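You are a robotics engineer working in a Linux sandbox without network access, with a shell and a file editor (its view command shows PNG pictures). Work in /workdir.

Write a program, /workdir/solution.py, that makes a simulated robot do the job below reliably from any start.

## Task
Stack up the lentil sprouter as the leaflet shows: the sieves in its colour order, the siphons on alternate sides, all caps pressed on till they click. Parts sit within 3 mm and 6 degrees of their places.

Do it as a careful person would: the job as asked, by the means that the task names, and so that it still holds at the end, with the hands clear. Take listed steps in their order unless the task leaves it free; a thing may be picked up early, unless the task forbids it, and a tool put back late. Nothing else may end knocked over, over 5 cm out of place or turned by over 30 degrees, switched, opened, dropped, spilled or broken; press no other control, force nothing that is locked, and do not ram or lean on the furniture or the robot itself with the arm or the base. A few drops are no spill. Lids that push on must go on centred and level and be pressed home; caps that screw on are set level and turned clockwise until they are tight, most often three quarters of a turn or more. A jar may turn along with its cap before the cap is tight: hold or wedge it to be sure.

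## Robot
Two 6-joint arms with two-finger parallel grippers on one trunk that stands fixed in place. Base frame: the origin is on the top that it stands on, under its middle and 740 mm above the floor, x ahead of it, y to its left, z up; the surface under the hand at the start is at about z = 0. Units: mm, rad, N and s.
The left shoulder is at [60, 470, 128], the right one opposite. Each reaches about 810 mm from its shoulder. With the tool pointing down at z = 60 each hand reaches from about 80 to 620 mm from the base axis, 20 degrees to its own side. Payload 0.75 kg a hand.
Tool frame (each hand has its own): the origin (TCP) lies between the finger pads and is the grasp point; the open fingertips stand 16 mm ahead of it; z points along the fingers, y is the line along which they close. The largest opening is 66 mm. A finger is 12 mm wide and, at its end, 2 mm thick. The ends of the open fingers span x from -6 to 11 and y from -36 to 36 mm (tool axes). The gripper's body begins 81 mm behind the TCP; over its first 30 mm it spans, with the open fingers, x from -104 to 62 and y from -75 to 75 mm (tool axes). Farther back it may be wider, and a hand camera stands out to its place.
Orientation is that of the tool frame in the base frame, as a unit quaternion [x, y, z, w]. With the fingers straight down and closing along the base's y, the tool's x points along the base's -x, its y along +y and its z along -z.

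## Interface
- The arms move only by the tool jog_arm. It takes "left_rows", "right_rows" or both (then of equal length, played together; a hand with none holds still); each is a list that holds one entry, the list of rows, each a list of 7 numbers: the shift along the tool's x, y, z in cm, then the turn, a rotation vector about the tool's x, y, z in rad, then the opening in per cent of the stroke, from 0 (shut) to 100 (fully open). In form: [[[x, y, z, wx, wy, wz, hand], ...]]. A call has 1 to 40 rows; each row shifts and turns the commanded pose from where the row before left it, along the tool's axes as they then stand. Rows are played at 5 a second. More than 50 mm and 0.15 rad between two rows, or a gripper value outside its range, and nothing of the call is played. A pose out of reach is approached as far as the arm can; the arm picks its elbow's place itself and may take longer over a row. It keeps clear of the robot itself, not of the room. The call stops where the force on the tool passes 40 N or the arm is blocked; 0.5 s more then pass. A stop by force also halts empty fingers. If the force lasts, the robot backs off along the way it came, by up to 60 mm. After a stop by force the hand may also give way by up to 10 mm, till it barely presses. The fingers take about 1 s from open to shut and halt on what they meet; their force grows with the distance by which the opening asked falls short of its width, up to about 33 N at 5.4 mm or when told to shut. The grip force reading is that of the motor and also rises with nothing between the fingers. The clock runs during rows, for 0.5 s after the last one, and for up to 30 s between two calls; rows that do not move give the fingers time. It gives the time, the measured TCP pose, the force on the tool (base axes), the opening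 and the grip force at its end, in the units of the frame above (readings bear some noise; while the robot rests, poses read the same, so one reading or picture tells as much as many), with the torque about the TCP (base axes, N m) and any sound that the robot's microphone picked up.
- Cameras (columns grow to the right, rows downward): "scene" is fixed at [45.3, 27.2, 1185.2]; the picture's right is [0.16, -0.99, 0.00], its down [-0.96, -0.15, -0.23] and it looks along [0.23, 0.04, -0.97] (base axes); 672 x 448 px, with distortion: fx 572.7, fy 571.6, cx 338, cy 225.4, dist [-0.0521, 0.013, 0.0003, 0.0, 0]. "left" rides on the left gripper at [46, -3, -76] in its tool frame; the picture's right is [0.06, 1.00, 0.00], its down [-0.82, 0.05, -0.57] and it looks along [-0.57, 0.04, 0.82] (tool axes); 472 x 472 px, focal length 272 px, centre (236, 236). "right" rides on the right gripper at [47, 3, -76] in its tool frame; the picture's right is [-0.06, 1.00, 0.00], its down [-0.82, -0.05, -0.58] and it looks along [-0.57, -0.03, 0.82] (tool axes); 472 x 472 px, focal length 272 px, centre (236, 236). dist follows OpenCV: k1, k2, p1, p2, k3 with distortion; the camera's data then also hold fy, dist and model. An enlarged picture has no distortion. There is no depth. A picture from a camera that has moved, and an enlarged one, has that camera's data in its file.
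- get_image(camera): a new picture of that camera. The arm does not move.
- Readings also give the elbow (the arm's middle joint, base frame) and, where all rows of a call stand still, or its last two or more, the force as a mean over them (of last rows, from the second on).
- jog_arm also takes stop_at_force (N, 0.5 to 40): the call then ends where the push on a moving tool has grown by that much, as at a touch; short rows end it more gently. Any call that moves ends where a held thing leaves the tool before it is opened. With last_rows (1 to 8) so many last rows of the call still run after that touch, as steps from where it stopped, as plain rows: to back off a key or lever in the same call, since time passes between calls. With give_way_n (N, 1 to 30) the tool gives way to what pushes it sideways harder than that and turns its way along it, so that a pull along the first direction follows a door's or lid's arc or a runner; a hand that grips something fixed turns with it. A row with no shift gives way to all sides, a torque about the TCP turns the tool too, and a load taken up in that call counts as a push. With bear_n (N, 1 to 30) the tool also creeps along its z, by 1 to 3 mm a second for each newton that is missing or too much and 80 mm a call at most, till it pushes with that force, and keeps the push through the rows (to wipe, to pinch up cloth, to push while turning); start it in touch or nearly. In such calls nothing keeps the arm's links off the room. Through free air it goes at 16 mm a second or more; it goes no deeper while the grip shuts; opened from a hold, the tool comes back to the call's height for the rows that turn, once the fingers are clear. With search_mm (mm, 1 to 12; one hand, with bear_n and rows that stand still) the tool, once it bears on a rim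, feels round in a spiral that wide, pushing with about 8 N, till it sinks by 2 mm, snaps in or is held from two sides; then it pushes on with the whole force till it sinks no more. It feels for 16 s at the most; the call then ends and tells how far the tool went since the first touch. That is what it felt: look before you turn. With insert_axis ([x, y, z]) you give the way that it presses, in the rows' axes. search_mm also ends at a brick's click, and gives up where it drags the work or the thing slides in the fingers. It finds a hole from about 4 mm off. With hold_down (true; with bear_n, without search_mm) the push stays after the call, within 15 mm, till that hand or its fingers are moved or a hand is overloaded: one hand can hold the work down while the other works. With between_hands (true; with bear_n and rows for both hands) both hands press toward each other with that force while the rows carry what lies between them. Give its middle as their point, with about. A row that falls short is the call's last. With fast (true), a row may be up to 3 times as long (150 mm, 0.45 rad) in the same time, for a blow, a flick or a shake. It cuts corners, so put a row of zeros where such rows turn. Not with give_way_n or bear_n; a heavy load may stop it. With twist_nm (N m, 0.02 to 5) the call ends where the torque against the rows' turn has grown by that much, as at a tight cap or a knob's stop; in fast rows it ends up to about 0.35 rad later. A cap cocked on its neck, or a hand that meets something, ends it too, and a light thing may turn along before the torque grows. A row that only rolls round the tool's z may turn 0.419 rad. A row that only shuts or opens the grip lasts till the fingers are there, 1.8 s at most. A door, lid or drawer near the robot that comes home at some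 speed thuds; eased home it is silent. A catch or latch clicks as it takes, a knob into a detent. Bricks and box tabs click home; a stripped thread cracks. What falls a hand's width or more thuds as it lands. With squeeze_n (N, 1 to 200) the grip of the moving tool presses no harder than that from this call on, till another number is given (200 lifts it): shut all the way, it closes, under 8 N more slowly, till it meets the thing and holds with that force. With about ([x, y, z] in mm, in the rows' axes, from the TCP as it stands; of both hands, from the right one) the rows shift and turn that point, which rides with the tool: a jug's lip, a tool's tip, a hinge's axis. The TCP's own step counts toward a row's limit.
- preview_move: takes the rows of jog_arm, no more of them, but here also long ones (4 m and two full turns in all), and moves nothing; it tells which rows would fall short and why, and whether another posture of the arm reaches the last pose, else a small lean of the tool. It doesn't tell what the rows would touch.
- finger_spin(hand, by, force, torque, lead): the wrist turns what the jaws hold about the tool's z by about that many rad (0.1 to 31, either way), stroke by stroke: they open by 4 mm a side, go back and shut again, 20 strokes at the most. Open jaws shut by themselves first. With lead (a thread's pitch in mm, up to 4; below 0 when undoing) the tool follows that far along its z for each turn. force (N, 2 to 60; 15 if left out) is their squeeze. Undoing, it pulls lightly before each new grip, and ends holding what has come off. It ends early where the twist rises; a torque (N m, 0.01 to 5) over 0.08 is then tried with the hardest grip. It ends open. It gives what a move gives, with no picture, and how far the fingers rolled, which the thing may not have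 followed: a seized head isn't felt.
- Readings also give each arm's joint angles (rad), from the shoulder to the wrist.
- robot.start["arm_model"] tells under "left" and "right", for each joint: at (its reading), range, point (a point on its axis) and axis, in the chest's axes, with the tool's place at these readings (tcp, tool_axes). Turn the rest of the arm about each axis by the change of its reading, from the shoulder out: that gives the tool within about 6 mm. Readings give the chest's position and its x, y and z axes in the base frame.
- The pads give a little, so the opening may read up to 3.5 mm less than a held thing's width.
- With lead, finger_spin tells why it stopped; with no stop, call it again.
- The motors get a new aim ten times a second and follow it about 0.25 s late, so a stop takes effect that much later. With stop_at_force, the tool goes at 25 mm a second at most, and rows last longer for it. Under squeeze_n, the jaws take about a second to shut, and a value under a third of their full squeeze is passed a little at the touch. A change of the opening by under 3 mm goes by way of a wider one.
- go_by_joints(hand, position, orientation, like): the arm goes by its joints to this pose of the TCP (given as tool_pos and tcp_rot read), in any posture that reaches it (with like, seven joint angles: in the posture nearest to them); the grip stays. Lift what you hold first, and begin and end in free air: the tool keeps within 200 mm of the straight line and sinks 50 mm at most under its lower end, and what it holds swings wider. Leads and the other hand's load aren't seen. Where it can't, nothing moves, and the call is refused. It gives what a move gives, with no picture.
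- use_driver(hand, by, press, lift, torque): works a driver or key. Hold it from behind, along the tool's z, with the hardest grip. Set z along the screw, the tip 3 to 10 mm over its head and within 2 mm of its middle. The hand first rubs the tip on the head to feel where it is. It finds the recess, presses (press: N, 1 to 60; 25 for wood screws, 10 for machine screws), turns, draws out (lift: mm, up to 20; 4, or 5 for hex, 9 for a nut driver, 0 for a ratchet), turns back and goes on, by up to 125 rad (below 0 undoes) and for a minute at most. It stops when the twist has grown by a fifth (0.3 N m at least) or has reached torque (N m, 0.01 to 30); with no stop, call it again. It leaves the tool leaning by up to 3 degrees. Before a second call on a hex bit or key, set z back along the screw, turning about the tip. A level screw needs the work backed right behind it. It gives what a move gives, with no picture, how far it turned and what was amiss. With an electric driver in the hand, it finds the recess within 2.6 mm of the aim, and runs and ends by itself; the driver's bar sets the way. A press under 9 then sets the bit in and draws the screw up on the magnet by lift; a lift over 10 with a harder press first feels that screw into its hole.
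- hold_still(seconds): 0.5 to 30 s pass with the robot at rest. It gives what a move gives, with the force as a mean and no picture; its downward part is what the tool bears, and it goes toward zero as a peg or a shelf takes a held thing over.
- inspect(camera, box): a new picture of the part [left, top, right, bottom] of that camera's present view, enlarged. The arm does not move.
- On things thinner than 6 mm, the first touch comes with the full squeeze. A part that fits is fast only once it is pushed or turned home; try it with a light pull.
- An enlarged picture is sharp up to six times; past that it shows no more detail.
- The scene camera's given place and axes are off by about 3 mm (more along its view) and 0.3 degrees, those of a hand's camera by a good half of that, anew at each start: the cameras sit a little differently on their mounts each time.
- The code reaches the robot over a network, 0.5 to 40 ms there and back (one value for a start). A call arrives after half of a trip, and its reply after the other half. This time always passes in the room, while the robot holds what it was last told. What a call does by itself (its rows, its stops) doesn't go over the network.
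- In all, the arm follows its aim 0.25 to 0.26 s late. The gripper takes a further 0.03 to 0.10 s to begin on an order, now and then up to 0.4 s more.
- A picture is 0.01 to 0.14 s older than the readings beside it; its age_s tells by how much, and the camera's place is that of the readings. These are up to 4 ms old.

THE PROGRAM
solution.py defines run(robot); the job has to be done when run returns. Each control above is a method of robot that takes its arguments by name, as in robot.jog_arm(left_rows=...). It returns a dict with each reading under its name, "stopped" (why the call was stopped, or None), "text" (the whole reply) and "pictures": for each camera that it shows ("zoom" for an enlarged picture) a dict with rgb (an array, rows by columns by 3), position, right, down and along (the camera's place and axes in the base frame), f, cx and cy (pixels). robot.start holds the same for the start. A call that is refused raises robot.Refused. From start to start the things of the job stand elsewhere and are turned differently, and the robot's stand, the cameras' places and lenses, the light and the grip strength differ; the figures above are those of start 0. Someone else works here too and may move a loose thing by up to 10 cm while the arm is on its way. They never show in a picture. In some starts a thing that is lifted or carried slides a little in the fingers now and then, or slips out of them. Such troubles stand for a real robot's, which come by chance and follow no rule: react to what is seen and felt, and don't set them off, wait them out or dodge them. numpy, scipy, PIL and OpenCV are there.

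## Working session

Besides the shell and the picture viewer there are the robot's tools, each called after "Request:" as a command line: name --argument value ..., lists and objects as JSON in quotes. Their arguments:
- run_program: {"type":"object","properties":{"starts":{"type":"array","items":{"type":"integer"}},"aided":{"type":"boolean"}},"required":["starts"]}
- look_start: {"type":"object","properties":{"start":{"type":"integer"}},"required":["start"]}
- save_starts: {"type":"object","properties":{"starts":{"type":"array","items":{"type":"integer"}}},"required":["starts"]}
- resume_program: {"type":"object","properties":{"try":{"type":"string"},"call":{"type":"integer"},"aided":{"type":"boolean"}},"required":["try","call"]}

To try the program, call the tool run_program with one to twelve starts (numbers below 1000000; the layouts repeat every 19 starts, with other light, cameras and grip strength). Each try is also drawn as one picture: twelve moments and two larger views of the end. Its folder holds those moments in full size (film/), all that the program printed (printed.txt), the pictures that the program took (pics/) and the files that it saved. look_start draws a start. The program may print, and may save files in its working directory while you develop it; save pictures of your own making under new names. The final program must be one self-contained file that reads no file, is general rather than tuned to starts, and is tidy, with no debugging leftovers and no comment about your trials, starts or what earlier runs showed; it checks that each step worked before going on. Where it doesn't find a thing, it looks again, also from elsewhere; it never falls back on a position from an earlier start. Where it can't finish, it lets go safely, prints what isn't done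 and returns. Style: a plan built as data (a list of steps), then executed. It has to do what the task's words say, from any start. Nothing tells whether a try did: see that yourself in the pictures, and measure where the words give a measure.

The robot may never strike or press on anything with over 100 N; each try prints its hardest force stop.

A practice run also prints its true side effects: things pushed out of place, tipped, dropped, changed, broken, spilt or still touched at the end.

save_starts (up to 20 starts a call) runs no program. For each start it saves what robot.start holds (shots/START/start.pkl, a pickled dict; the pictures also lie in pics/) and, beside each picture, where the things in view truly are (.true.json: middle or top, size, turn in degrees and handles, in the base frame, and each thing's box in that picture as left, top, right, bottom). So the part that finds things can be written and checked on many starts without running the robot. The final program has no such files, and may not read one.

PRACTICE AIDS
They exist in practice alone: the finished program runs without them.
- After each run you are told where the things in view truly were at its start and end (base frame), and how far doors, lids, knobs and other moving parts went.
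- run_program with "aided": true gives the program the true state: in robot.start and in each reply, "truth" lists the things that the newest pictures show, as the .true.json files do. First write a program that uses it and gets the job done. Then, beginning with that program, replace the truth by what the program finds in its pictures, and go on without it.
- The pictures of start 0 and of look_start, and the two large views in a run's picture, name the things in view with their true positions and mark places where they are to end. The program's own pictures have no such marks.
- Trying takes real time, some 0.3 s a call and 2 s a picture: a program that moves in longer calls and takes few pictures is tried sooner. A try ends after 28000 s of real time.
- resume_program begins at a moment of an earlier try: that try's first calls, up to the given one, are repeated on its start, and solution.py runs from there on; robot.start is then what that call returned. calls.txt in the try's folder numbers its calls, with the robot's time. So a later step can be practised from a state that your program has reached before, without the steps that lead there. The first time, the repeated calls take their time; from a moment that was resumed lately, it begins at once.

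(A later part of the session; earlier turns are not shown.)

```bash
cd /workdir; cat src/f_*.py src/g_*.py
```

```text
# ---------------------------------------------------------------- looking

class Fingertips:
    """The edges of the fingers that their own camera sees; it stands in for a Shape."""

    tint = -unit(np.ones(3))
    EDGES = (((7, 0, 15.8), (-0.9, 0, 15.8), (0, -1, 0)),
             ((-2.44, 0.15, 14.3), (-14.9, 3.6, -20.2), (0, -1, 0)),
             ((8.16, 1.98, 14.8), (12.72, 13.43, -9.2), (1, 0, 0)))

    def __init__(self, gap):
        self.gap = gap
        self.solids = self.opaque = [self]

    def outline(self, _):
        pieces = [np.array(np.broadcast_arrays(np.linspace(a, b, 16) + (0, self.gap / 2, 0),
                                               unit(np.subtract(b, a)), out)) * (1, side, 1)
                  for a, b, out in self.EDGES for side in (1, -1)]
        return np.concatenate(pieces, axis=1)

    @staticmethod
    def hides(points, *_):
        return np.zeros(len(points), bool)


TRUST = 1.0
CLAIM = 2, 0.7, False
ON_TABLE = spread((6, 6, 0.2), (0.002, 0.002, 0.1))


def slots_along_y(view, frame):
    """Above zero if a sieve's slots run along its y axis, below zero if along its x axis."""
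    ticks = np.arange(-28, 28, 0.5)
    points = apply(frame, np.dstack(np.meshgrid(ticks, ticks, [5.0])))
    if view.scale(frame[:3, 3]) < 1.2 or not view.sees(points[::10, ::10].reshape(-1, 3)).all():
        return 0.0
    grey = np.log(sample(view.rgb, view.pixels(points)).mean(2) + 25)
    fine = cv2.GaussianBlur(grey, (0, 0), 0.7) - cv2.GaussianBlur(grey, (0, 0), 1.6)
    across, along = np.median(fine, axis=0).std(), np.median(fine, axis=1).std()
    return (across - along) / (across + along + 0.01)


class Cell:
    """The robot and what it has seen of the table."""

    def __init__(self, robot):
        self.robot, self.belief = robot, Belief()
        self.overview = robot.start["pictures"]["scene"]
        self.lens = Body(self.belief, camera_of(self.overview), spread(4, 0.35 * DEG))
        self.arms = [Arm(self, "left", 1), Arm(self, "right", -1)]
        self.things = []
        self.stack = []
        self.last_seen = {}
        self.clicked = False

    def call(self, name, **arguments):
        reply = getattr(self.robot, name)(**arguments)
        for arm in self.arms:
            arm.note(arm.tool_in(reply))
            arm.gap = reply[arm.name + "_finger_gap"]
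        self.clicked |= "snap" in reply.get("heard", "")
        return reply

    def all_of(self, shape):
        return [thing for thing in self.things if thing.shape is shape]

    def view_from(self, arm):
        view = View(self.robot.get_image(camera=arm.name)["pictures"][arm.name], arm.lens)
        view.balls = arm.other.balls(arm.other.joints, arm.other.gap)
        if arm.lens.merit < 3 and arm.gap > STROKE - 2:
            tips = Body(self.belief, np.eye(4), spread(0.05, 0.001), arm, Fingertips(arm.gap))
            arm.lens.merit += self.measure(view, tips).support
        for side in (1, -1):
            pixels = view.pixels(apply(arm.frame, (FINGER + (0, arm.gap / 2, 0)) * (1, side, 1)))
            cv2.fillConvexPoly(view.blocked, cv2.convexHull(np.round(pixels).astype(np.int32)), 1)
        return view

    def zoom(self, point, scale):
        """The scene camera's view round a point, with about scale pixels to a millimetre."""
        whole = View(self.overview, self.lens)
        size = np.array(whole.blocked.shape[::-1])
        half = size / 2 * np.clip(whole.scale(point) / scale, 1 / 6, 1)
        aside = whole.pixels(point) - whole.centre
        bent = 1 + self.overview.get("dist", [0])[0] * min(norm(aside / whole.focal), 1) ** 2
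        middle = np.clip(whole.centre + aside * bent, half, size - half)
        box = np.r_[middle - half, middle + half].round(1).tolist()
        view = View(self.robot.inspect(camera="scene", box=box)["pictures"]["zoom"], self.lens)
        view.balls = np.vstack([arm.balls(arm.joints, arm.gap) for arm in self.arms])
        return view

    def tiles(self):
        """Enlarged views that together show as much of the table as the scene camera can."""
        spots = np.array(list(itertools.product(*[spaced(low + 60, high - 60, 40)
                                                  for low, high in TABLE], [20])))
        whole = View(self.overview, self.lens)
        spots = spots[whole.shows(whole.pixels(spots), 20)]
        while len(spots):
            pixels = whole.pixels(spots)
            inner = np.outer([whole.scale(spot) for spot in spots], (250, 150))
            within = (abs(pixels[:, None] - pixels) < inner[:, None]).all(2)
            best = (within.sum(1) * within[:, pixels.sum(1).argmin()]).argmax()
            yield self.zoom(spots[best], 1.1)
            spots = spots[~within[best]]

    def covers(self, view, frame, but=None):
        """The things that may stand between the camera and a pose."""
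        ray = unit(view.eye - frame[:3, 3])
        return [(thing.shape.screens, thing.frame) for thing in self.things if thing is not but
                and norm(np.cross(thing.place - frame[:3, 3], ray)) < 1.8 * thing.shape.girth + 90]

    def share_in_sight(self, view, thing):
        return contour(view, thing.shape, thing.frame, self.covers(view, thing.frame, thing))[3]

    def sight(self, view, thing, slack=0.0):
        """Looks for a thing near its expected pose; slack is a further doubt of that pose."""
        doubt = self.belief.between(thing, view.lens)[1] + spread(0.2, 0.15 * DEG) + slack
        view.camera = view.lens.frame
        self.claim_rims(view, but=thing)
        return locate(view, thing.shape, thing.frame, doubt, self.covers(view, thing.frame, thing))

    def claim_rims(self, view, but):
        """Marks the bright rims of the topmost and of a held tray, which other outlines cling to."""
        view.claimed[:] = 0
        for tray in self.all_of(TRAY):
            if tray is not but and (tray.hand or tray in self.carriers()[-1:]):
                points = contour(view, TRAY, tray.frame, self.covers(view, tray.frame, tray) if CLAIM[2] else ())[0]
                for pixel in np.round(view.pixels(points)).astype(int).tolist():
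                    cv2.circle(view.claimed, pixel, CLAIM[0], CLAIM[1], -1)

    def measure(self, view, thing, enough=0.55):
        """Learns from a thing's outline if enough of it shows where it is expected."""
        found = self.sight(view, thing)
        if found.support > enough:
            trust = TRUST * found.support ** 2
            self.belief.absorb(self.belief.between(thing, view.lens)[0], offset(found.pose, thing.frame),
                               trust * found.information, trust * found.pull)
            view.camera = view.lens.frame
        return found

    def track(self, view, things, slack):
        """Measures the first of things that may, all as one, have moved by about slack."""
        thing = things[0]
        turn = twice(thing.hand.frame) if thing.hand else np.eye(6)
        still = self.sight(view, thing).support
        if still < 0.9 and thing.shape.girth * view.scale(thing.place) > 16 \
                and self.sight(view, thing, turn @ slack @ turn.T).support > max(still + 0.1, 0.6):
            trace("moved", thing.shape.name, still)
            self.belief.loosen(things, slack)
            self.measure(view, thing)
        return self.review(view, [thing]).get(thing, Fit(thing.frame))

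    def tell_ends_apart(self, view, thing, found):
        """Turns a thing's pose round if its marks match better that way."""
        turn = flat(0, 0, 0, thing.shape.period)
        if thing.shape in SIEVES.values():
            evidence = slots_along_y(view, found.pose)
        else:
            other = found.pose @ turn
            evidence = found.share * (found.detail - fit(
                view, thing.shape, other, spread(0.3, 0.3 * DEG), (), other, 1).detail)
        thing.facing += evidence * view.scale(thing.place) ** 2
        if thing.facing < 0:
            thing.local, thing.facing = thing.local @ turn, -thing.facing

    def review(self, view, things=None):
        """Measures these things, or all that the picture should show well; returns the fits."""
        shares = {thing: view.sees(apply(thing.frame, thing.shape.skin)).mean()
                  for thing in things or self.loose() + self.carriers()[-1:]}
        fits = {}
        for thing in sorted(shares, key=lambda thing: -shares[thing] * len(thing.shape.skin)):
            if shares[thing] > (0 if things else 0.6) and view.scale(thing.place) > 0.5:
                fits[thing] = found = self.measure(view, thing, 0.5 if things else 0.7)
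                if found.support > 0.7 and thing.shape.period and thing in self.loose():
                    self.tell_ends_apart(view, thing, found)
        return fits

    def take_stock(self, view):
        """Forgets the loose things that the picture shows to be gone, and looks for missing ones."""
        fits = self.review(view)
        for thing in self.loose():
            if thing in fits and fits[thing].support < 0.5 and self.share_in_sight(view, thing) > 0.7:
                self.forget(thing)
        self.discover([view])
        show("stock", view, fits)

    def forget(self, thing):
        trace("forget", thing.shape.name, thing.place)
        self.last_seen[thing.shape] = thing.place
        self.things.remove(thing)

    def carriers(self):
        """The parts of the stack on which others are set, from the bottom up."""
        return [thing for thing in self.stack if thing.shape in (PAN, TRAY, LID)]

    def loose(self):
        return [thing for thing in self.things
                if thing.shape is not LEAFLET and not thing.hand and thing not in self.stack]

    def missing(self):
        return [shape for shape, count in PARTS.items() if len(self.all_of(shape)) < count]

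    def taken(self, shape, frame):
        """Whether a known thing stands where this one would."""
        return any(norm(thing.place[:2] - frame[:2, 3]) < 0.7 * (thing.shape.girth + shape.girth)
                   for thing in self.things if not thing.hand and thing.shape is not LEAFLET)

    def sightings(self, view, shape, guesses):
        """The merit and the pose, relative to the camera, of each guess that proves right."""
        for guess in guesses:
            rates = lever(guess[:3, 3] - view.eye) @ view.lens.rates()
            found = locate(view, shape, guess, ON_TABLE / 3 + rates @ self.belief.doubt @ rates.T,
                           self.covers(view, guess))
            merit = found.support * found.share ** 0.4
            part_of_another = shape.colour == "green" and found.overrun > 0.15
            if merit > 0.7 and colour_of(found.colour) == shape.colour and not part_of_another:
                yield merit, inv(view.camera) @ found.pose

    def discover(self, views, height=0.0):
        """Looks all over these pictures for the parts that are missing."""
        sightings = []
        for view, shape in itertools.product(views, self.missing()):
            view.camera = view.lens.frame
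            guesses = [guess for guess in likely_places(view, shape, PARTS[shape] + 4, height)
                       if not self.taken(shape, guess) and view.scale(guess[:3, 3]) > 0.6]
            sightings += [(*sighting, view, shape) for sighting in self.sightings(view, shape, guesses)]
        for _, seen, view, shape in sorted(sightings, key=lambda sighting: -sighting[0]):
            view.camera = view.lens.frame
            frame = view.camera @ seen
            ray = frame[:3, 3] - view.eye
            frame = flat(*(view.eye + ray * (height - view.eye[2]) / ray[2]), yaw_of(frame))
            if shape in self.missing() and not self.taken(shape, frame):
                self.add(view, shape, frame, ON_TABLE)

    def add(self, view, shape, frame, doubt):
        self.things.append(Body(self.belief, frame, doubt, shape=shape))
        self.review(view, self.things[-1:])
        trace("add", shape.name, frame[:3, 3])

    def discover_leaflet(self, view):
        """The leaflet leans back somewhere along the far side of the table."""
        facing_robot = flat(0, 0, 0, -90 * DEG) @ pose(turn=rot((60 * DEG, 0, 0)))
        doubt = spread((50, 110, 3), np.array([0.3, 1, 6]) * DEG)
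        found = locate(view, LEAFLET, shifted(facing_robot, (TABLE[0][1] - 110, 60, 140)), doubt)
        if found.support > 0.6 and found.share > 0.35:
            self.add(view, LEAFLET, found.pose, spread(4, DEG))


def read_panel(view, frame, level):
    """A sieve's colour and whether its siphon is on the right; None if that is unclear.

    The leaflet has three rows of five panels, and every second one from the third on adds a
    sieve: it shows in the panel's list of parts and again in the drawing.
    """
    row, column = divmod(2 + 2 * level, 5)
    points = apply(frame, np.dstack(np.meshgrid(80 * column - 200 + np.arange(80),
                                                117.6 - 86.4 * row - np.arange(44), [0])))
    panel = hue_of(sample(view.rgb, view.pixels(points)))
    panel -= np.median(panel, axis=(0, 1))
    listed, drawing = panel[3:14, 33:52].reshape(-1, 2), panel[22:]
    hue = listed[np.argsort(-norm(listed, axis=1))[:30]].mean(0)
    drawn = (norm(drawing, axis=2) > norm(hue) / 2) & (unit(drawing) @ unit(hue) > 0.93)
    if norm(hue) < 0.13 or drawn.sum() < 40 or not view.sees(points[::4, 10:71:4].reshape(-1, 3)).all():
        return None
    colour = max(SIEVES, key=lambda name: hue @ unit(np.subtract(COLOURS[name][0], COLOURS["white"][0])))
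    return colour, np.median(np.nonzero(drawn)[1]) < 40


# ---------------------------------------------------------------- grasps and ways

FIXTURES = [(Shape("fixture", "white", [solid]), flat(*place)) for solid, place in (
    (block(900, 1500, 1, -100, 0), (330, 50)),
    (post(110, 0, 90), (0, 0)), (post(70, 0, 900), (-5, 0)),
    *itertools.product((post(215, 0, 8), post(135, 0, 85)), ((60, 470), (60, -470))))]
PAD = np.array([2.5, 0.0, 9.0])
LEANS = np.arange(-48, 49, 8) * DEG
LIFT = 65.0                         # the length of the straight way to and from a grasp
TAKING, LETTING_GO = 17.0, 7.0      # how much wider than a thing the fingers then open
AWKWARD = 9.0                       # the cost of a route at which a detour is considered


class Obstacles:
    """What an arm must keep clear of."""

    def __init__(self, arm, without=(), extra=(), leeway=0.0):
        bodies = [*FIXTURES, *extra, *[(thing.shape, thing.frame) for thing in arm.cell.things
                                       if thing.hand is not arm and thing not in without]]
        self.hulls = np.vstack([shape.hull for shape, _ in bodies]).T[..., None]
        self.backs = np.array([inv(frame) for shape, frame in bodies for _ in shape.hull])
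        self.arm, self.leeway = arm, leeway

    def room(self, balls):
        """The free distance round each ball."""
        x, y, z = (self.backs[:, :3, :3] @ balls[:, :3].T + self.backs[:, :3, 3:]).transpose(1, 0, 2)
        centre, _, long, wide, inner, bottom, outer, top = self.hulls
        dx, dy = abs(x - centre) - long, abs(y) - wide
        radius = np.hypot(np.maximum(dx, 0), np.maximum(dy, 0)) + np.minimum(np.maximum(dx, dy), 0)
        aside = np.maximum(radius - outer, np.where(inner > FILLED, inner - radius, FILLED))
        above = np.maximum(z - top, bottom - z)
        apart = np.hypot(np.maximum(aside, 0), np.maximum(above, 0))
        return (apart + np.minimum(np.maximum(aside, above), 0)).min(0) - balls[:, 3]

    def cost(self, tool, gap, away):
        """How awkward it is to come to a tool pose from that far away; infinite if impossible."""
        ends = np.array([self.arm.joints_for(tool), self.arm.joints_for(shifted(tool, away))])
        slack = np.minimum(ends - LOWEST, HIGHEST - ends).min(0)
        if slack.min() < -0.1 * self.leeway or np.ptp(ends, axis=0).max() > 1.2 + self.leeway:
            return np.inf
        balls = np.vstack([self.arm.balls(joints, min(gap, STROKE)) for joints in ends])
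        spare = (self.room(balls) / (1.5 + 0.25 * balls[:, 3])).min()
        if spare < 1 - self.leeway:
            return np.inf
        return 3 / spare ** 2 + 3 * np.exp(-slack / (0.1, 0.1, 0.25, 0.1, 0.1, 0.1)).sum() \
            + 0.05 * ends[0, 5] ** 2

    def best_grasps(self, frame, options, away, spare):
        """For each family the cost and its cheapest grasp at frame, the fingers open by spare."""
        best = {}
        for grasp in options:
            cost = self.cost(frame @ grasp.tool, grasp.width + spare, away)
            if cost < best.get(grasp.family, [np.inf])[0]:
                best[grasp.family] = cost, grasp
        return best


@dataclass(eq=False)
class Grasp:
    tool: np.ndarray        # in the thing's frame
    width: float
    family: tuple           # grasps of one family differ only by a symmetry of the thing
    cost: float


@cache
def grasps(shape, from_below=False):
    if shape is TRAY:
        holds = [((x, y, 30), 3, turn + half, cost) for side in (1, -1) for half in (0, 180)
                 for x, y, turn, cost in ((0, side * 41.1, 0, 0), (25, side * 41.1, 0, 0.8),
                                          (-25, side * 41.1, 0, 0.8), (side * 58.6, 0, 90, 0.5))]
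    elif shape is LID:
        holds = [((HANDLE_X, 0, 22), width, turn + half, cost) for half in (0, 180)
                 for width, turn, cost in ((13.5, 90, 0), (35, 0, 1.5))]
    elif shape is FUNNEL:
        holds = [((0, 0, 6), 50, 0, 0) if from_below else ((0, 0, 39.5), 12, 0, 0)]
    elif shape in (CAP, VENT):
        holds = [((0, 0, 13 if shape is CAP else 11.5), 2 * shape.girth, 0, 0)]
    else:
        holds = [((0, 0, 15), 12, turn, 0) for turn in range(0, 180, 20)]
    upright = np.eye(4) if from_below else DOWN
    return [Grasp(way @ flat(*point, turn * DEG) @ upright @ pose(turn=rot((0, -lean, 0))) @ pose(-PAD),
                  width, (index, lean), cost + ((lean + 4 * DEG) / (26 * DEG)) ** 2)
            for index, (point, width, turn, cost) in enumerate(holds)
            for way in shape.turns for lean in LEANS]


@dataclass
class Route:
    """One arm's share in bringing a thing somewhere."""

    cost: float = np.inf
    arm: Arm = None
    grasp: Grasp = None
    target: np.ndarray = None


def cheapest(routes):
    return min(routes, key=lambda route: route.cost, default=Route())


def joined(arm, takes, puts, target):
    """The best route that takes a thing with one of takes and leaves it with one of puts."""
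    return cheapest([Route(grasp.cost + cost + puts[family][0], arm, grasp, target)
                     for family, (cost, grasp) in takes.items() if family in puts])


def direct_route(cell, thing, source, target, rise, extra=()):
    routes, options = [], grasps(thing.shape, target[2, 2] < 0)
    for arm in cell.arms:
        obstacles = Obstacles(arm, [thing], extra)
        puts = obstacles.best_grasps(target, options, UP * rise, LETTING_GO)
        fitting = [grasp for grasp in options if grasp.family in puts]
        routes.append(joined(arm, obstacles.best_grasps(source, fitting, UP * LIFT, TAKING), puts, target))
    return cheapest(routes)


def free_poses(cell, thing):
    """Poses for a thing on free parts of the table, those handiest for both arms first."""
    spots = np.array(list(itertools.product(range(100, 480, 20), range(-400, 401, 20))), float)
    room = np.full(len(spots), 60.0)
    for shape, frame in FIXTURES[1:] + [(t.shape, t.frame) for t in cell.things if t is not thing]:
        apart = norm(spots[:, None] - apply(frame, shape.skin)[:, :2], axis=2).min(1)
        room = np.minimum(room, apart - norm(thing.shape.skin[:, :2], axis=1).max())
        room[norm(spots - frame[:2, 3], axis=1) < shape.girth] = 0
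    reach = np.max([norm(spots - arm.shoulder[:2], axis=1) for arm in cell.arms], axis=0)
    from_stack = norm(spots - cell.stack[0].place[:2], axis=1)
    chosen = []
    for index in np.argsort(reach - 2 * room - np.minimum(from_stack, 200)):
        if room[index] > 10 and all(norm(spots[index] - spot) > 70 for spot in chosen):
            chosen.append(spots[index])
    yaws = yaw_of(cell.stack[0].frame) + np.arange(0, 2 * np.pi / thing.shape.ways, np.pi / 2)
    return [flat(*spot, 0, yaw) for spot in chosen for yaw in yaws]


def relay_route(cell, thing, target, rise):
    """The best route to a free place from which the thing can then be taken to target."""
    best = Route()
    for stop in free_poses(cell, thing):
        route = direct_route(cell, thing, thing.frame, stop, LIFT)
        if route.cost < best.cost:
            route.cost += direct_route(cell, thing, stop, target, rise).cost
            best = cheapest([best, route])
        if best.cost < AWKWARD:
            break
    return best


def between_balls(some, others):
    return (norm(some[:, None, :3] - others[:, :3], axis=2) - some[:, 3:] - others[:, 3]).min()


def hand_over_routes(giver, thing, takes, target, rise):
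    """The giver's and the taker's routes that turn a thing over between their hands.

    takes holds the giver's possible grasps; the taker comes from the thing's other end.
    """
    taker, from_below = giver.other, target[2, 2] < 0
    giving, taking = Obstacles(giver, [thing]), Obstacles(taker, [thing])
    puts = taking.best_grasps(target, grasps(thing.shape, from_below), UP * rise, LETTING_GO)
    given = [grasp for grasp in grasps(thing.shape, not from_below) if grasp.family in takes]
    taken = [grasp for grasp in grasps(thing.shape, from_below) if grasp.family in puts]
    toward_giver = np.array([0, giver.side, 0])
    turn = rot((np.pi / 2 * giver.side * (-1 if from_below else 1), 0, 0))
    pairs = [(Route(), Route())]
    for place in itertools.product((170, 230), (-50, 0, 50), (300, 380, 460)):
        meeting = pose(place, turn)
        gives = giving.best_grasps(meeting, given, toward_giver * LIFT, TAKING)
        first = joined(giver, takes, gives, meeting)
        second = joined(taker, taking.best_grasps(meeting, taken, -toward_giver * LIFT, TAKING), puts, target)
        if first.arm and second.arm:
            hands = [arm.balls(arm.joints_for(meeting @ grasp.tool), STROKE)
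                     for arm, grasp in ((giver, gives[first.grasp.family][1]), (taker, second.grasp))]
            if between_balls(*[balls[balls[:, 3] > 15] for balls in hands]) > 40:
                pairs.append((first, second))
    return min(pairs, key=lambda pair: pair[0].cost + pair[1].cost)


def lookouts(arm, sights, busy, slant):
    """Two postures from which an arm's camera sees each group of points in sights.

    They look past the busy balls, about slant off the upright and as nearly crosswise as can be.
    """
    obstacles, points = Obstacles(arm), np.vstack(sights)
    middle = (points.min(0) + points.max(0)) / 2
    toward = np.arctan2(*(middle - arm.shoulder)[1::-1])
    camera_to_tool = pose(turn=rot((0, 20 * DEG, 0))) @ pose(-arm.mount[:3, 3])
    best = {}
    for bearing, flatter, farther, roll in itertools.product(
            np.arange(-90, 91, 15) * DEG, (0, 10, -10, 20), (0, 45, 110), (0, 50, -50, 100, -100)):
        tool = flat(*middle, toward + bearing) @ pose(turn=rot((0, -slant - flatter * DEG, 0))) \
            @ DOWN @ flat(0, 0, -200 - farther, roll * DEG) @ camera_to_tool
        cost, so_far = (flatter / 11) ** 2 + farther / 40, best.get(bearing, [np.inf])[0]
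        if cost > so_far or (cost := cost + obstacles.cost(tool, STROKE, 0 * UP)) >= so_far:
            continue
        joints, eye = arm.joints_for(tool), apply(tool, arm.mount[:3, 3])
        cost += sum(4 * behind_balls(busy[0], sight, eye).mean() for sight in sights)
        if cost < so_far and between_balls(arm.balls(joints, STROKE), np.vstack(busy)) > 30:
            best[bearing] = cost, joints
    if not best:
        raise Trouble(f"the {arm.name} hand has no place to look from")
    pair = min(itertools.combinations_with_replacement(best, 2),
               key=lambda two: best[two[0]][0] + best[two[1]][0] + 8 * np.cos(two[0] - two[1]) ** 2)
    trace("lookouts", [(round(b / DEG), round(best[b][0], 1)) for b in pair])
    return [best[bearing][1] for bearing in sorted(pair, key=lambda bearing: -best[bearing][0])]


def way_to(arm, goal):
    """Joint waypoints that bring an arm and its load to goal, clear of everything."""
    obstacles, fence = Obstacles(arm), arm.other.balls(arm.other.joints, arm.other.gap)
    load = apply(arm.load.local, arm.load.shape.skin) if arm.load else np.zeros((0, 3))

    def room(joints):
        balls = np.vstack([arm.balls(joints, max(arm.gap, arm.opening)),
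                           np.c_[apply(arm.tool_at(joints), load), np.zeros(len(load))]])
        return min(obstacles.room(balls).min(), between_balls(balls, fence))

    ends = [(joints, arm.tool_at(joints), room(joints)) for joints in (arm.joints, goal)]

    def clear(a, b):
        return all(room(joints) > min(22, *[spare - 3 + 40 * abs(joints - end).max()
                                            for end, _, spare in ends])
                   for joints in np.linspace(a, b, int((abs(b - a) * (25, 25, 25, 12, 12, 7)).max()) + 2))

    def beside(joints, tool):
        inward = unit((arm.shoulder - tool[:3, 3]) * (1, 1, 0))
        vias = [arm.joints_for(shifted(tool, inward * back + UP * up))
                for back in (0, 50, 120, 220) for up in (0, 40, 100, 170, 240)]
        return [via for via in vias if (via > LOWEST - 0.04).all() and (via < HIGHEST + 0.04).all()
                and abs(via - joints).max() < 2]

    ways = [[arm.joints, a, b, goal] for a in beside(*ends[0][:2]) for b in beside(*ends[1][:2])]
    ways.sort(key=lambda way: norm(np.diff(way, axis=0) * (2, 2, 2, 1, 1, 0.3), axis=1).sum())
    known = cache(lambda a, b: clear(np.array(a), np.array(b)))
    for way in ways:
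        if all(known(tuple(way[k]), tuple(way[k + 1])) for k in (0, 2, 1)):
            return way[1:]
    raise Trouble(f"there is no clear way for the {arm.name} arm")
```

```bash
cd /workdir; cat src/h_*.py
```

```text
# ---------------------------------------------------------------- finding things

HOME = (0, 260, 300)
FIRST_LOOKS = ((40, 400, 250, 0, 0), (55, 500, 280, 20, 0), (60, 380, 200, 0, 90), (20, 430, 230, 10, -70))
READING = [(bearing, 330, 380, 33) for bearing in (25, 45, 5)]
SEARCH = [(bearing, radius, 270, (radius - 380) / 7)
          for radius, bearings in ((260, (10, 75)), (330, (85, 45, 0)), (410, (0, 40, 75)),
                                   (490, (68, 35, 0)), (560, (5, 30, 60)))
          for bearing in bearings]
PUSHED = spread((7, 7, 0), (0, 0, 6 * DEG))
SLIP = 1.5, 4 * DEG, 4.0


def travel(arm, joints):
    arm.get_in_step()
    arm.follow(way_to(arm, joints))


def go_home(arm):
    if abs(arm.joints - arm.posture(*HOME)).max() > 0.1:
        travel(arm, arm.posture(*HOME))


def look_from(arm, joints):
    arm.opening = STROKE
    travel(arm, joints)
    return arm.cell.view_from(arm)


def hand_views(stations):
    """A picture from each (arm, posture) that is free to be taken up."""
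    for arm, posture in stations:
        joints = arm.posture(*posture)
        if not arm.load and Obstacles(arm).room(arm.balls(joints, STROKE)).min() > 30:
            go_home(arm.other)
            yield look_from(arm, joints)


def views_round(cell, place):
    """Pictures of the whole table, beginning with those that show place."""
    def distance(station):
        arm, posture = station
        return norm(apply(arm.tool_at(arm.posture(*posture)), UP * posture[2])[:2] - place[:2])

    stations = sorted(itertools.product(cell.arms, SEARCH), key=distance)
    yield from hand_views(stations[:3])
    for arm in cell.arms:
        go_home(arm)
    yield from cell.tiles()
    yield from hand_views(stations[3:])


def survey(cell):
    """Finds all the parts; seeing them from several places also calibrates the arms."""
    cell.discover(list(cell.tiles()))
    for view in hand_views(itertools.product(cell.arms, FIRST_LOOKS)):
        cell.take_stock(view)
    views = hand_views(itertools.product(cell.arms[::-1], SEARCH))
    while cell.missing() and (view := next(views, None)):
        cell.take_stock(view)
    pan = find(cell, PAN)[0]
    if np.sin(yaw_of(pan.frame)) > 0:
        pan.local = pan.local @ flat(0, 0, 0, np.pi)
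    pan.merit = 1.0
    cell.stack.append(pan)


def find(cell, shape):
    """The loose parts of that shape, after a search if one of them is unaccounted for."""
    views = views_round(cell, cell.last_seen.get(shape, np.mean(TABLE, axis=1)))
    while shape in cell.missing() and (view := next(views, None)):
        cell.take_stock(view)
    things = [thing for thing in cell.loose() if thing.shape is shape]
    if not things:
        raise Trouble(f"no {shape.name} is to be seen")
    return things


def find_stack(cell):
    """Finds the stack by its topmost carrier after it has been moved."""
    stack, base = cell.stack, cell.carriers()[-1]
    cell.things, cell.stack = [thing for thing in cell.things if thing not in stack], []
    try:
        for view in views_round(cell, base.place):
            guesses = [guess for guess in likely_places(view, base.shape, 3, base.place[2])
                       if norm(guess[:3, 3] - base.place) < 160]
            for _, seen in cell.sightings(view, base.shape, guesses):
                frame = view.camera @ seen
                turn = wrap(yaw_of(frame) - yaw_of(base.frame), np.pi)
                move = flat(*frame[:2, 3], 0, turn) @ flat(*-base.place[:2])
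                for thing in stack:
                    thing.local = move @ thing.local
                cell.belief.loosen(stack, PUSHED)
                base.merit = cell.measure(view, base).support
                return
        raise Trouble("the stack is not to be seen")
    finally:
        cell.things, cell.stack = cell.things + stack, stack


def study_leaflet(cell):
    """From the bottom up, each sieve's colour and whether its siphon is on the right."""
    def views():
        yield cell.zoom(np.array([TABLE[0][1] - 100, 100, 130]), 0.7)
        for leaflet in cell.all_of(LEAFLET):
            yield cell.zoom(leaflet.place, 1.0)
        yield from hand_views(itertools.product(cell.arms, READING))

    for arm in cell.arms:
        go_home(arm)
    levels = [None] * len(SIEVES)
    for view in views():
        if not cell.all_of(LEAFLET):
            cell.discover_leaflet(view)
        for leaflet in cell.all_of(LEAFLET):
            found = cell.sight(view, leaflet)
            if found.support > 0.5:
                levels = [read_panel(view, found.pose, level) or old for level, old in enumerate(levels)]
        if all(levels):
            colours, sides = zip(*levels)
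            if len(set(colours)) == len(SIEVES) and np.diff(sides).all():
                return levels
    raise Trouble("the leaflet could not be read")


# ---------------------------------------------------------------- handling things

def settle(arm, tool, within, tries=4):
    """Steers the pads to within (sideways, upright) millimetres of a pose."""
    for _ in range(tries):
        arm.move(tool, pace=8)
        miss = apply(tool, PAD) - apply(arm.frame, PAD)
        trace("settle", miss)
        if norm(miss[:2]) < within[0] and abs(miss[2]) < within[1]:
            break


def play_between_pads(thing, shift, turn, drop=0.0):
    """The doubt of a held thing's pose if it can slide, sink and swivel between the pads."""
    doubt, down = spread((shift, 0.3, shift), (DEG, turn, DEG)), thing.hand.frame[2, :3]
    doubt[:3, :3] += np.outer(down, down) * drop ** 2
    if thing.shape in SIEVES.values():
        doubt[3:, 3:] += np.outer(thing.local[:3, 2], thing.local[:3, 2]) * (turn + DEG) ** 2
    spin = lever(thing.local[:3, 3] - PAD)
    return spin @ doubt @ spin.T


def attach(arm, thing, grasp):
    """The shut pads have centred the thing and squared it up."""
    thing.pass_to(arm)
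    closing, axis = np.array([0.0, 1.0, 0.0]), thing.local[:3, 2]
    across = (thing.local @ grasp.tool)[:3, 1] if thing.shape.ways == 1 else closing - axis * axis[1]
    point = apply(thing.local @ grasp.tool, PAD)
    thing.local = pose(point * (1, 0, 1), rot(np.cross(across, closing))) @ shifted(thing.local, -point)
    arm.cell.belief.fade(thing.slot, 0, play_between_pads(thing, 0.8, 1.2 * DEG))
    arm.load, arm.grasp = thing, grasp


def close_on(arm, thing, grasp, away):
    """Comes up to a thing from the direction away, looking as it goes, and grips it."""
    cell, name = arm.cell, thing.shape.name

    def before(distance):
        return shifted(thing.frame @ grasp.tool, away * distance)

    def check(enough):
        expected, view = thing.frame, cell.view_from(arm)
        found = check_hold(thing.hand, view) if thing.hand else cell.track(view, [thing], PUSHED)
        show("take", view, {thing: found})
        if found.support < enough:
            if not thing.hand:
                cell.forget(thing)
            raise Trouble(f"the {name} is not where it was seen")
        if norm(apply(inv(expected) @ thing.frame, thing.shape.skin) - thing.shape.skin, axis=1).max() > 20:
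            raise Trouble(f"the {name} lies otherwise than it seemed to")

    arm.opening = min(grasp.width + 2 * TAKING, STROKE)
    travel(arm, arm.joints_for(before(LIFT)))
    check(0.62)
    arm.opening = min(grasp.width + TAKING, STROKE)
    arm.move(before(26))
    check(0.5)
    settle(arm, before(0), (1.5, 2))
    arm.grip(0)
    trace("gap", arm.gap)
    if not max(grasp.width - 3.5, 1) < arm.gap < grasp.width + 1.5:
        arm.grip(min(arm.gap + TAKING, STROKE))
        raise Trouble(f"the fingers did not close on the {name}")
    attach(arm, thing, grasp)


def take(thing, route):
    go_home(route.arm.other)
    close_on(route.arm, thing, route.grasp, UP)
    route.arm.move(shifted(route.arm.frame, UP * LIFT), pace=16)
    check_grip(route.arm)


def check_grip(arm):
    if arm.load and arm.gap < 0.4 * arm.grasp.width:
        thing, arm.load = arm.load, None
        arm.cell.forget(thing)
        raise Trouble(f"the {thing.shape.name} slipped out of the fingers")


def check_hold(arm, view):
    """Makes sure that a thing is still held, and sees whether it has slid."""
    check_grip(arm)
    return arm.cell.track(view, [arm.load], play_between_pads(arm.load, *SLIP))


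def look_at_load(arm):
    """Checks the hold with the hand's own camera, which sees too little of a tray for that."""
    check_grip(arm)
    if arm.load.shape is not TRAY:
        view = arm.cell.view_from(arm)
        show("own", view, {arm.load: check_hold(arm, view)})


def line_up(arm, target, away):
    """The tool pose at which the held thing, turned as suits the arm best, is at target."""
    thing, obstacles = arm.load, Obstacles(arm, leeway=0.7)
    options = [thing.local @ turn for turn in thing.shape.turns]
    costs = [obstacles.cost(target @ inv(local), arm.gap + LETTING_GO, away) for local in options]
    if min(costs) == np.inf:
        raise Trouble(f"the {thing.shape.name} cannot be brought to its place as it is held")
    thing.local = options[np.argmin(costs)]
    return target @ inv(thing.local)


def let_go(arm, away):
    thing = arm.load
    if thing.hand is arm:
        thing.pass_to(None)
    arm.load = None
    arm.grip(min(arm.gap + LETTING_GO + 1, STROKE))
    arm.move(shifted(arm.frame, away))


def hand_over(meeting, route):
    """The other arm brings its load to the pose meeting, where the route's arm takes it."""
    giver = route.arm.other
    away = np.array([0.0, giver.side, 0.0])
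    travel(giver, giver.joints_for(line_up(giver, meeting, away * LIFT)))
    look_at_load(giver)
    close_on(route.arm, giver.load, route.grasp, -away)
    let_go(giver, away * LIFT)
    check_grip(route.arm)


def set_down(arm, target):
    thing = arm.load
    travel(arm, arm.joints_for(shifted(line_up(arm, target, UP * LIFT), UP * LIFT)))
    look_at_load(arm)
    arm.move(shifted(target @ inv(thing.local), UP * 12))
    settle(arm, shifted(target @ inv(thing.local), -UP), (6, 1.5), tries=2)
    let_go(arm, UP * LIFT)
    thing.local = flat(*thing.place[:2], 0, yaw_of(thing.frame))
    arm.cell.belief.fade(thing.slot, 0, ON_TABLE / 4)


def put_aside(arm):
    """Sets whatever an arm holds down on a free part of the table, the way up that it stands."""
    thing = arm.load
    for thing.local, target in itertools.product((thing.local, inv(arm.grasp.tool)),
                                                 free_poses(arm.cell, thing)):
        if thing.local[2, 2] > 0:
            giving, taking = hand_over_routes(arm, thing, {arm.grasp.family: (0, arm.grasp)}, target, LIFT)
            if taking.arm:
                hand_over(giving.target, taking)
                return set_down(taking.arm, target)
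        elif any(Obstacles(arm).cost(target @ inv(thing.local @ turn), arm.gap + TAKING, UP * LIFT)
                 < np.inf for turn in thing.shape.turns):
            return set_down(arm, target)
    raise Trouble(f"there is no place to set the {thing.shape.name} down")


def choose(cell, step):
    """Of like parts the one that will be hardest to bring once the stack is tall."""
    things = find(cell, step.shape)
    highest = max(things, key=lambda thing: thing.place[2])
    if len(things) == 1 or highest.place[2] > RIM / 2:
        return highest
    base = cell.carriers()[-1].frame
    to_come = [(TRAY, shifted(base, UP * (RIM - FOOT) * level)) for level in range(1, len(things))]
    last = to_come[-1][1] @ flat(0, 0, 0, np.pi * len(to_come))

    def regret(thing):
        now = direct_route(cell, thing, thing.frame, base @ step.seat, step.rise).cost
        later = direct_route(cell, thing, thing.frame, last @ step.seat, step.rise, to_come).cost
        return min(later, 30) - min(now, 12) - norm(thing.place[:2] - base[:2, 3]) / 200

    return max(things, key=regret)


def fetch(cell, step):
    """Gets the step's part into a hand that can fit it; returns that arm."""
    thing, target = choose(cell, step), cell.carriers()[-1].frame @ step.seat
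    if target[2, 2] < 0 < thing.frame[2, 2]:
        route, taking = min((hand_over_routes(arm, thing, Obstacles(arm, [thing]).best_grasps(
            thing.frame, grasps(thing.shape), UP * LIFT, TAKING), target, step.rise) for arm in cell.arms),
            key=lambda pair: pair[0].cost + pair[1].cost)
        trace("hand over", route.cost, taking.cost, route.arm and (route.arm.name, route.grasp.family, taking.grasp.family, route.target[:3, 3]))
        if route.arm:
            take(thing, route)
            hand_over(route.target, taking)
            return taking.arm
    else:
        route = direct_route(cell, thing, thing.frame, target, step.rise)
        trace("route", thing.shape.name, thing.place, route.cost, route.arm and (route.arm.name, route.grasp.family))
        if route.cost > AWKWARD and (relay := relay_route(cell, thing, target, step.rise)).cost < route.cost:
            trace("relay", relay.cost, relay.arm.name, relay.target[:3, 3])
            take(thing, relay)
            set_down(relay.arm, relay.target)
            route = direct_route(cell, thing, thing.frame, target, step.rise)
        if route.arm:
            take(thing, route)
            return route.arm
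    raise Trouble(f"no arm can bring the {thing.shape.name} to its place")
```

```bash
cd /workdir; cat src/i_*.py; cat dev/rec.py
```

```text
# ---------------------------------------------------------------- fitting a part

@dataclass
class Step:
    what: str
    shape: Shape
    seat: np.ndarray            # the part's pose on the pan, tray or lid that carries it
    entry: float                # the height over the seat at which the part can first touch
    clicks: bool = False
    slant: float = 48 * DEG     # how far from upright it is best watched
    lead_in: float = 0.0        # how far along x from its seat it is best put into the tray

    @property
    def rise(self):
        return self.entry + 22


def likeliest_aside(failures):
    """Where a part should go in, if it has not at these places beside its supposed seat."""
    grid = np.array(list(itertools.product(*[np.arange(-4, 4.1, 0.5)] * 2, [0])))
    chance = np.exp(-np.hypot(norm(grid, axis=1), 1))
    for failure in failures:
        chance *= 1 - 0.8 * np.exp(-(norm(grid - failure, axis=1) / 1.8) ** 2)
    return grid[chance.argmax()]


class Fitting:
    """One arm fits the part that it holds while the other hand's camera watches."""

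    TRIES = 8

    def __init__(self, arm, step):
        self.arm, self.step, self.cell = arm, step, arm.cell
        self.thing, self.base = arm.load, arm.cell.carriers()[-1]
        self.lookouts, self.aside = [], np.zeros(3)

    @property
    def target(self):
        return self.base.frame @ self.step.seat

    def over(self, height):
        lead_in = self.step.lead_in * (height > 2 * FOOT)
        return shifted(self.target @ flat(lead_in, 0) @ inv(self.thing.local), UP * height + self.aside)

    def misfit(self):
        """The part's way aside from its seat, and how far its highest point is above it."""
        skin = self.thing.shape.skin
        gaps = apply(self.thing.frame, skin) - apply(self.target, skin)
        trace("misfit", offset(self.thing.frame, self.target) / (1, 1, 1, DEG, DEG, DEG), gaps[:, 2].max().round(1), truth_of(self.thing, self.base))
        return gaps.mean(0) * (1, 1, 0), gaps[:, 2].max()

    def is_within(self, height):
        beside, above = self.misfit()
        return norm(beside) < 6 and above < height

    def check_base(self, view):
        stack = sorted(self.cell.stack, key=lambda thing: thing is not self.base)
        found = self.cell.track(view, stack, PUSHED)
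        if self.cell.share_in_sight(view, self.base) > 0.4:
            self.base.merit = found.support
            if found.support < SEEN:
                show("nobase", view, {self.base: found})
                raise Trouble("the stack is not where it was seen")
        return found

    def change_lookout(self):
        self.lookouts.reverse()
        return look_from(self.arm.other, self.lookouts[-1])

    def look(self, view):
        """Measures the part in free air, and its carrier."""
        b = self.check_base(view)
        a = check_hold(self.arm, view)
        show("look", view, {self.thing: a, self.base: b})
        self.misfit()

    def look_in_touch(self):
        """Measures the part while it may be pushed askew in the fingers."""
        self.cell.belief.loosen([self.thing], play_between_pads(self.thing, 0.7, 2 * DEG))
        look_at_load(self.arm)
        view = self.cell.view_from(self.arm.other)
        show("touch", view, {self.thing: check_hold(self.arm, view)})

    def bring(self):
        arm, step = self.arm, self.step
        line_up(arm, self.target, UP * step.rise)
        postures = [arm.joints_for(self.over(height)) for height in (step.entry + 10, 0, step.rise + 30)]
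        busy = [arm.balls(joints, arm.gap) for joints in (*postures, arm.joints)]
        sights = [apply(shifted(self.target, UP * (step.entry + 10)), self.thing.shape.skin),
                  apply(self.base.frame, self.base.shape.solids[0].rings[0][::9])]
        self.lookouts = lookouts(arm.other, sights, busy, step.slant)
        self.cell.belief.loosen(self.cell.stack, PUSHED / 50)
        view = self.change_lookout()
        show("base", view, {self.base: self.check_base(view)})
        travel(arm, arm.joints_for(self.over(step.rise)))

    def aim(self):
        """Brings the part to just above where it goes in, watched from two sides."""
        arm = self.arm
        look_at_load(arm)
        self.look(self.cell.view_from(arm.other))
        if Obstacles(arm, leeway=0.9).cost(self.over(0), arm.gap, 0 * UP) == np.inf:
            raise Trouble(f"the {self.thing.shape.name} has slid too far in the fingers")
        arm.move(self.over(self.step.entry + 10))
        self.look(self.change_lookout())
        show("extra", self.cell.view_from(arm), {})
        settle(arm, self.over(self.step.entry + 3), (1, 3))

    def sink(self):
        """Lowers the part until it rests; tells whether it has gone into its seat."""
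        if self.step.lead_in:
            self.arm.move(self.over(self.step.entry - 9), pace=3)
            self.look_in_touch()
            if self.misfit()[1] > self.step.entry - 3:
                return False
            settle(self.arm, self.over(FOOT + 4), (1.5, 3), tries=2)
        for _ in range(2):
            if not self.is_within(1.5):
                self.arm.move(self.over(-1.5), pace=3)
        self.look_in_touch()
        return self.is_within(0.65 * FOOT)

    def press(self):
        """Pushes a cap that sits on its peg until it is heard to click."""
        arm = self.arm
        for force in (14, 22, 30):
            if not self.cell.clicked:
                reply = arm.play([arm.told(arm.aim)] * 10, bear_n=force, insert_axis=(-arm.frame[2, :3]).tolist())
                trace("press", force, reply.get("heard"), reply[arm.name + "_force"])
                self.misfit()
        arm.get_in_step()
        arm.move(arm.frame)

    def release(self):
        """Lets go, and checks that the part is left sitting in its seat."""
        cell, thing = self.cell, self.thing
        let_go(self.arm, UP * (self.step.entry + 25))
        if self.step.clicks and not cell.clicked:
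            raise Trouble(f"the {thing.shape.name} did not click")
        if not self.step.clicks:
            cell.belief.loosen([thing], spread((1.5, 1.5, 2), 2 * DEG))
            view = cell.view_from(self.arm.other)
            show("end", view, cell.review(view, [thing]))
            if not self.is_within(FOOT / 2):
                raise Trouble(f"the {thing.shape.name} does not sit level in its place")
            cell.belief.loosen(cell.stack, PUSHED / 25)
            cell.belief.tie(thing, self.base, self.step.seat, SEATED)
        thing.merit = 1.0
        cell.stack.append(thing)

    def carry_out(self):
        self.bring()
        failures, self.cell.clicked = [], False
        while len(failures) < self.TRIES:
            self.aim()
            if self.sink() or self.cell.clicked and self.step.clicks:
                if self.step.clicks:
                    self.press()
                return self.release()
            beside, above = self.misfit()
            failures.append(beside)
            self.aside = likeliest_aside(failures)
            trace("RETRY", self.aside)
            self.arm.move(shifted(self.arm.frame, UP * max(self.step.entry + 16 - above, 10)))
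            self.cell.belief.loosen(self.cell.stack, PUSHED / 25)
            self.cell.belief.loosen([self.thing], play_between_pads(self.thing, 0.7, 2 * DEG))
        raise Trouble(f"the {self.thing.shape.name} would not go into its place")


SEEN = 0.45
SEATED = spread((0.7, 0.7, 0.2), (0.15 * DEG, 0.15 * DEG, 0.6 * DEG))


# ---------------------------------------------------------------- the job

ATTEMPTS = 7


def make_plan(levels):
    """The leaflet's steps. The pan's x axis points to the robot's right, a tray's to its siphon."""
    plan, facing_right = [], True
    for level, (colour, on_right) in enumerate(levels, 1):
        turn = 0 if on_right == facing_right else np.pi
        plan += [
            Step(f"tray {level}", TRAY, flat(0, 0, RIM - FOOT, turn), FOOT),
            Step(f"{colour} sieve", SIEVES[colour], flat(BED_X, 0, FLOOR), RIM - FLOOR, lead_in=3),
            Step(f"siphon cap {level}", CAP, flat(SIPHON_X, 0, FLOOR), SIPHON_TOP - FLOOR, clicks=True)]
        facing_right = on_right
    return plan + [
        Step("lid", LID, flat(0, 0, RIM - FOOT), FOOT),
        Step("funnel", FUNNEL, flat(COLLAR_X, 0, COLLAR_TOP + FUNNEL_NECK) @ DOWN,
             FUNNEL_TIP - FUNNEL_NECK, slant=62 * DEG),
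        Step("vent cap", VENT, flat(VENT_X, 0, LID_TOP), VENT_TOP - LID_TOP, clicks=True)]


def draw_back(arm):
    """Gets a hand out from among the things after its work was broken off."""
    balls = arm.balls(arm.joints, arm.gap)
    if between_balls(balls, arm.other.balls(arm.other.joints, arm.other.gap)) < 30 and not arm.load:
        arm.move(shifted(arm.frame, (0, arm.side * LIFT, 0)))
    elif Obstacles(arm).room(balls).min() < 25:
        for up in (50, 30, 15):
            if arm.joints_for(shifted(arm.frame, UP * up))[2] > LOWEST[2] - 0.1:
                arm.move(shifted(arm.frame, UP * up))
                break


def clear_hands(cell):
    """Leaves both hands empty and in free air."""
    for arm in cell.arms:
        if arm.load and arm.gap < 0.4 * arm.grasp.width:
            cell.forget(arm.load)
            arm.load = None
        draw_back(arm)
    if cell.stack and cell.carriers()[-1].merit < SEEN:
        find_stack(cell)
    for arm in cell.arms:
        if arm.load:
            go_home(arm.other)
            put_aside(arm)


def persist(cell, action, *arguments):
    """Does an action, clearing up and starting it afresh whenever it runs into trouble."""
    for attempt in range(1, ATTEMPTS + 1):
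        try:
            if attempt > 1:
                clear_hands(cell)
            return action(cell, *arguments)
        except (Trouble, cell.robot.Refused) as trouble:
            trace("TROUBLE", trouble)
            if attempt == ATTEMPTS:
                raise Trouble(trouble) from trouble


def do_step(cell, step):
    Fitting(fetch(cell, step), step).carry_out()


def withdraw(cell):
    clear_hands(cell)
    for arm in cell.arms:
        go_home(arm)


def run(robot):
    cell, plan = Cell(robot), None
    try:
        plan = make_plan(persist(cell, study_leaflet))
        persist(cell, survey)
        while plan:
            persist(cell, do_step, plan[0])
            del plan[0]
        print("The sprouter is stacked up.")
    except Trouble as trouble:
        undone = ", ".join(step.what for step in plan) if plan else "the whole stack"
        print(f"Stopped, as {trouble}. Not done: {undone}.")
    try:
        persist(cell, withdraw)
    except Trouble as trouble:
        print(f"The hands are not clear, as {trouble}.")

import pickle,time,sys
np.set_printoptions(precision=2,suppress=True,linewidth=200)
class Rec:
    def __init__(s,robot):
        s._r=robot;s.start=robot.start;s.Refused=robot.Refused;s.log=[('start',{},s._strip(robot.start))]
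    def _strip(s,r):
        return {**{k:v for k,v in r.items() if k!='pictures'},'pictures':{c:{k:v for k,v in p.items() if k!='rgb'} for c,p in (r.get('pictures') or {}).items()}}
    def __getattr__(s,n):
        if n.startswith('_'): raise AttributeError(n)
        def f(**kw):
            r=getattr(s._r,n)(**kw);s.log.append((n,kw,s._strip(r)));return r
        return f
    def save(s): pickle.dump(s.log,open('log.pkl','wb'));pickle.dump(JOURNAL,open('journal.pkl','wb'))
import builtins,io,os
SHAPES={s.name:s for s in [*PARTS,LEAFLET]}
REC=[None]
def trace(*a): print(f'[{len(REC[0].log)-1+REC[0].first}]' if REC[0] else '',*a,file=TR,flush=True)
TR=open('trace.txt','w') if not os.path.exists('src') else sys.stdout
def show(tag,view,fits):
    trace(tag,'H' if view.lens.hand else 'S',*['%s %.2f/%.2f'%(t.shape.name[:5],f.support,f.share) for t,f in fits.items()])
    im=cv2.resize(view.rgb[...,::-1].astype(np.uint8),None,fx=2,fy=2,interpolation=cv2.INTER_CUBIC)
    for (t,f),col in zip(fits.items(),[(255,0,255),(255,255,0),(0,255,255)]*9):
        for u in view.pixels(contour(view,t.shape,t.frame)[0]): cv2.circle(im,tuple(np.round(((u+.5)*2-.5)*16).astype(int)),16,col,-1,cv2.LINE_AA,4)
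    if REC[0]: cv2.imwrite('v%04d_%s_%s.jpg'%(len(REC[0].log)-1+REC[0].first,view.lens.hand.name[0] if view.lens.hand else 'S',tag),im)
class Pk(pickle.Pickler):
    def persistent_id(s,o):
        if isinstance(o,Shape): return o.name
        if isinstance(o,Rec): return 'robot'
        if isinstance(o,type) and o.__name__ in globals() and globals()[o.__name__] is o and o.__module__==Rec.__module__: return 'class '+o.__name__
class Un(pickle.Unpickler):
    def persistent_load(s,n): return REC[0] if n=='robot' else globals()[n[6:]] if n.startswith('class ') else SHAPES[n]
def checkpoint(cell,state):
    a=cell.arms[0]
    if REC[0].log[-1][0]!='jog_arm': cell.call('hold_still',seconds=.5)
    Pk(open('ck%d.pkl'%(len(REC[0].log)-1+REC[0].first),'wb')).dump((cell,state));pass
def begin(robot):
    robot=REC[0]=Rec(robot);robot.first=0
    if RESUME:
        robot.first=RESUME[1];return Un(open('/workdir/runs/%s/ck%d.pkl'%RESUME,'rb')).load()
    return Cell(robot),None
def truth_of(thing,base):
    if not REC[0]: return ''
    for n,k,r in REC[0].log[::-1][:3]:
        T=r.get('truth') or []
        def near(b):
            c=apply(b.frame,(0,0,b.shape.skin[:,2].max()/2));L=[t for t in T if b.shape.name in t['name'].replace(' seed','') and norm(c-t['centre'])<22]
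            return min(L,key=lambda t:norm(c-t['centre']),default=None),c
        (a,ca),(b,cb)=near(thing),near(base)
        if a and b: return 'err %s tilt %s'%((ca-cb)-np.subtract(a['centre'],b['centre']),a['tilt'])
    return ''

JOURNAL=[];DEPTH=[0]
def enc(a):
    if isinstance(a,Body): return ('body',a.shape.name,a.frame.copy(),a.hand and a.hand.name)
    if isinstance(a,Arm): return ('arm',a.name)
    if isinstance(a,View): return ('view',a.index)
    if isinstance(a,Cell): return ('cell',)
    if isinstance(a,Belief): return ('belief',)
    if isinstance(a,Grasp): return ('grasp',a.tool,a.width)
    if isinstance(a,Fitting): return ('list',[enc(a.thing),enc(a.base),enc(a.step.seat),enc(a.arm)])
    if isinstance(a,list): return ('list',[enc(x) for x in a])
    if isinstance(a,dict): return ('raw',None)
    return ('raw',a)
def journalled(f,name):
    def g(*a,**k):
        if DEPTH[0]==0 and REC[0]: JOURNAL.append((name,len(REC[0].log)-1,[enc(x) for x in a]))
        DEPTH[0]+=1
        try: r=f(*a,**k)
        finally: DEPTH[0]-=1
        if isinstance(r,View): r.index=len(REC[0].log)-1
        return r
    return g
def keep_journal():
    for n in 'Cell.call Cell.view_from Cell.zoom Cell.track Cell.review Cell.measure Cell.take_stock Cell.discover Cell.discover_leaflet Cell.forget Belief.loosen Belief.tie Body.pass_to Fitting.misfit'.split():
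        c,m=n.split('.');setattr(globals()[c],m,journalled(getattr(globals()[c],m),n))
    for n in('attach','show'): globals()[n]=journalled(globals()[n],n)
```

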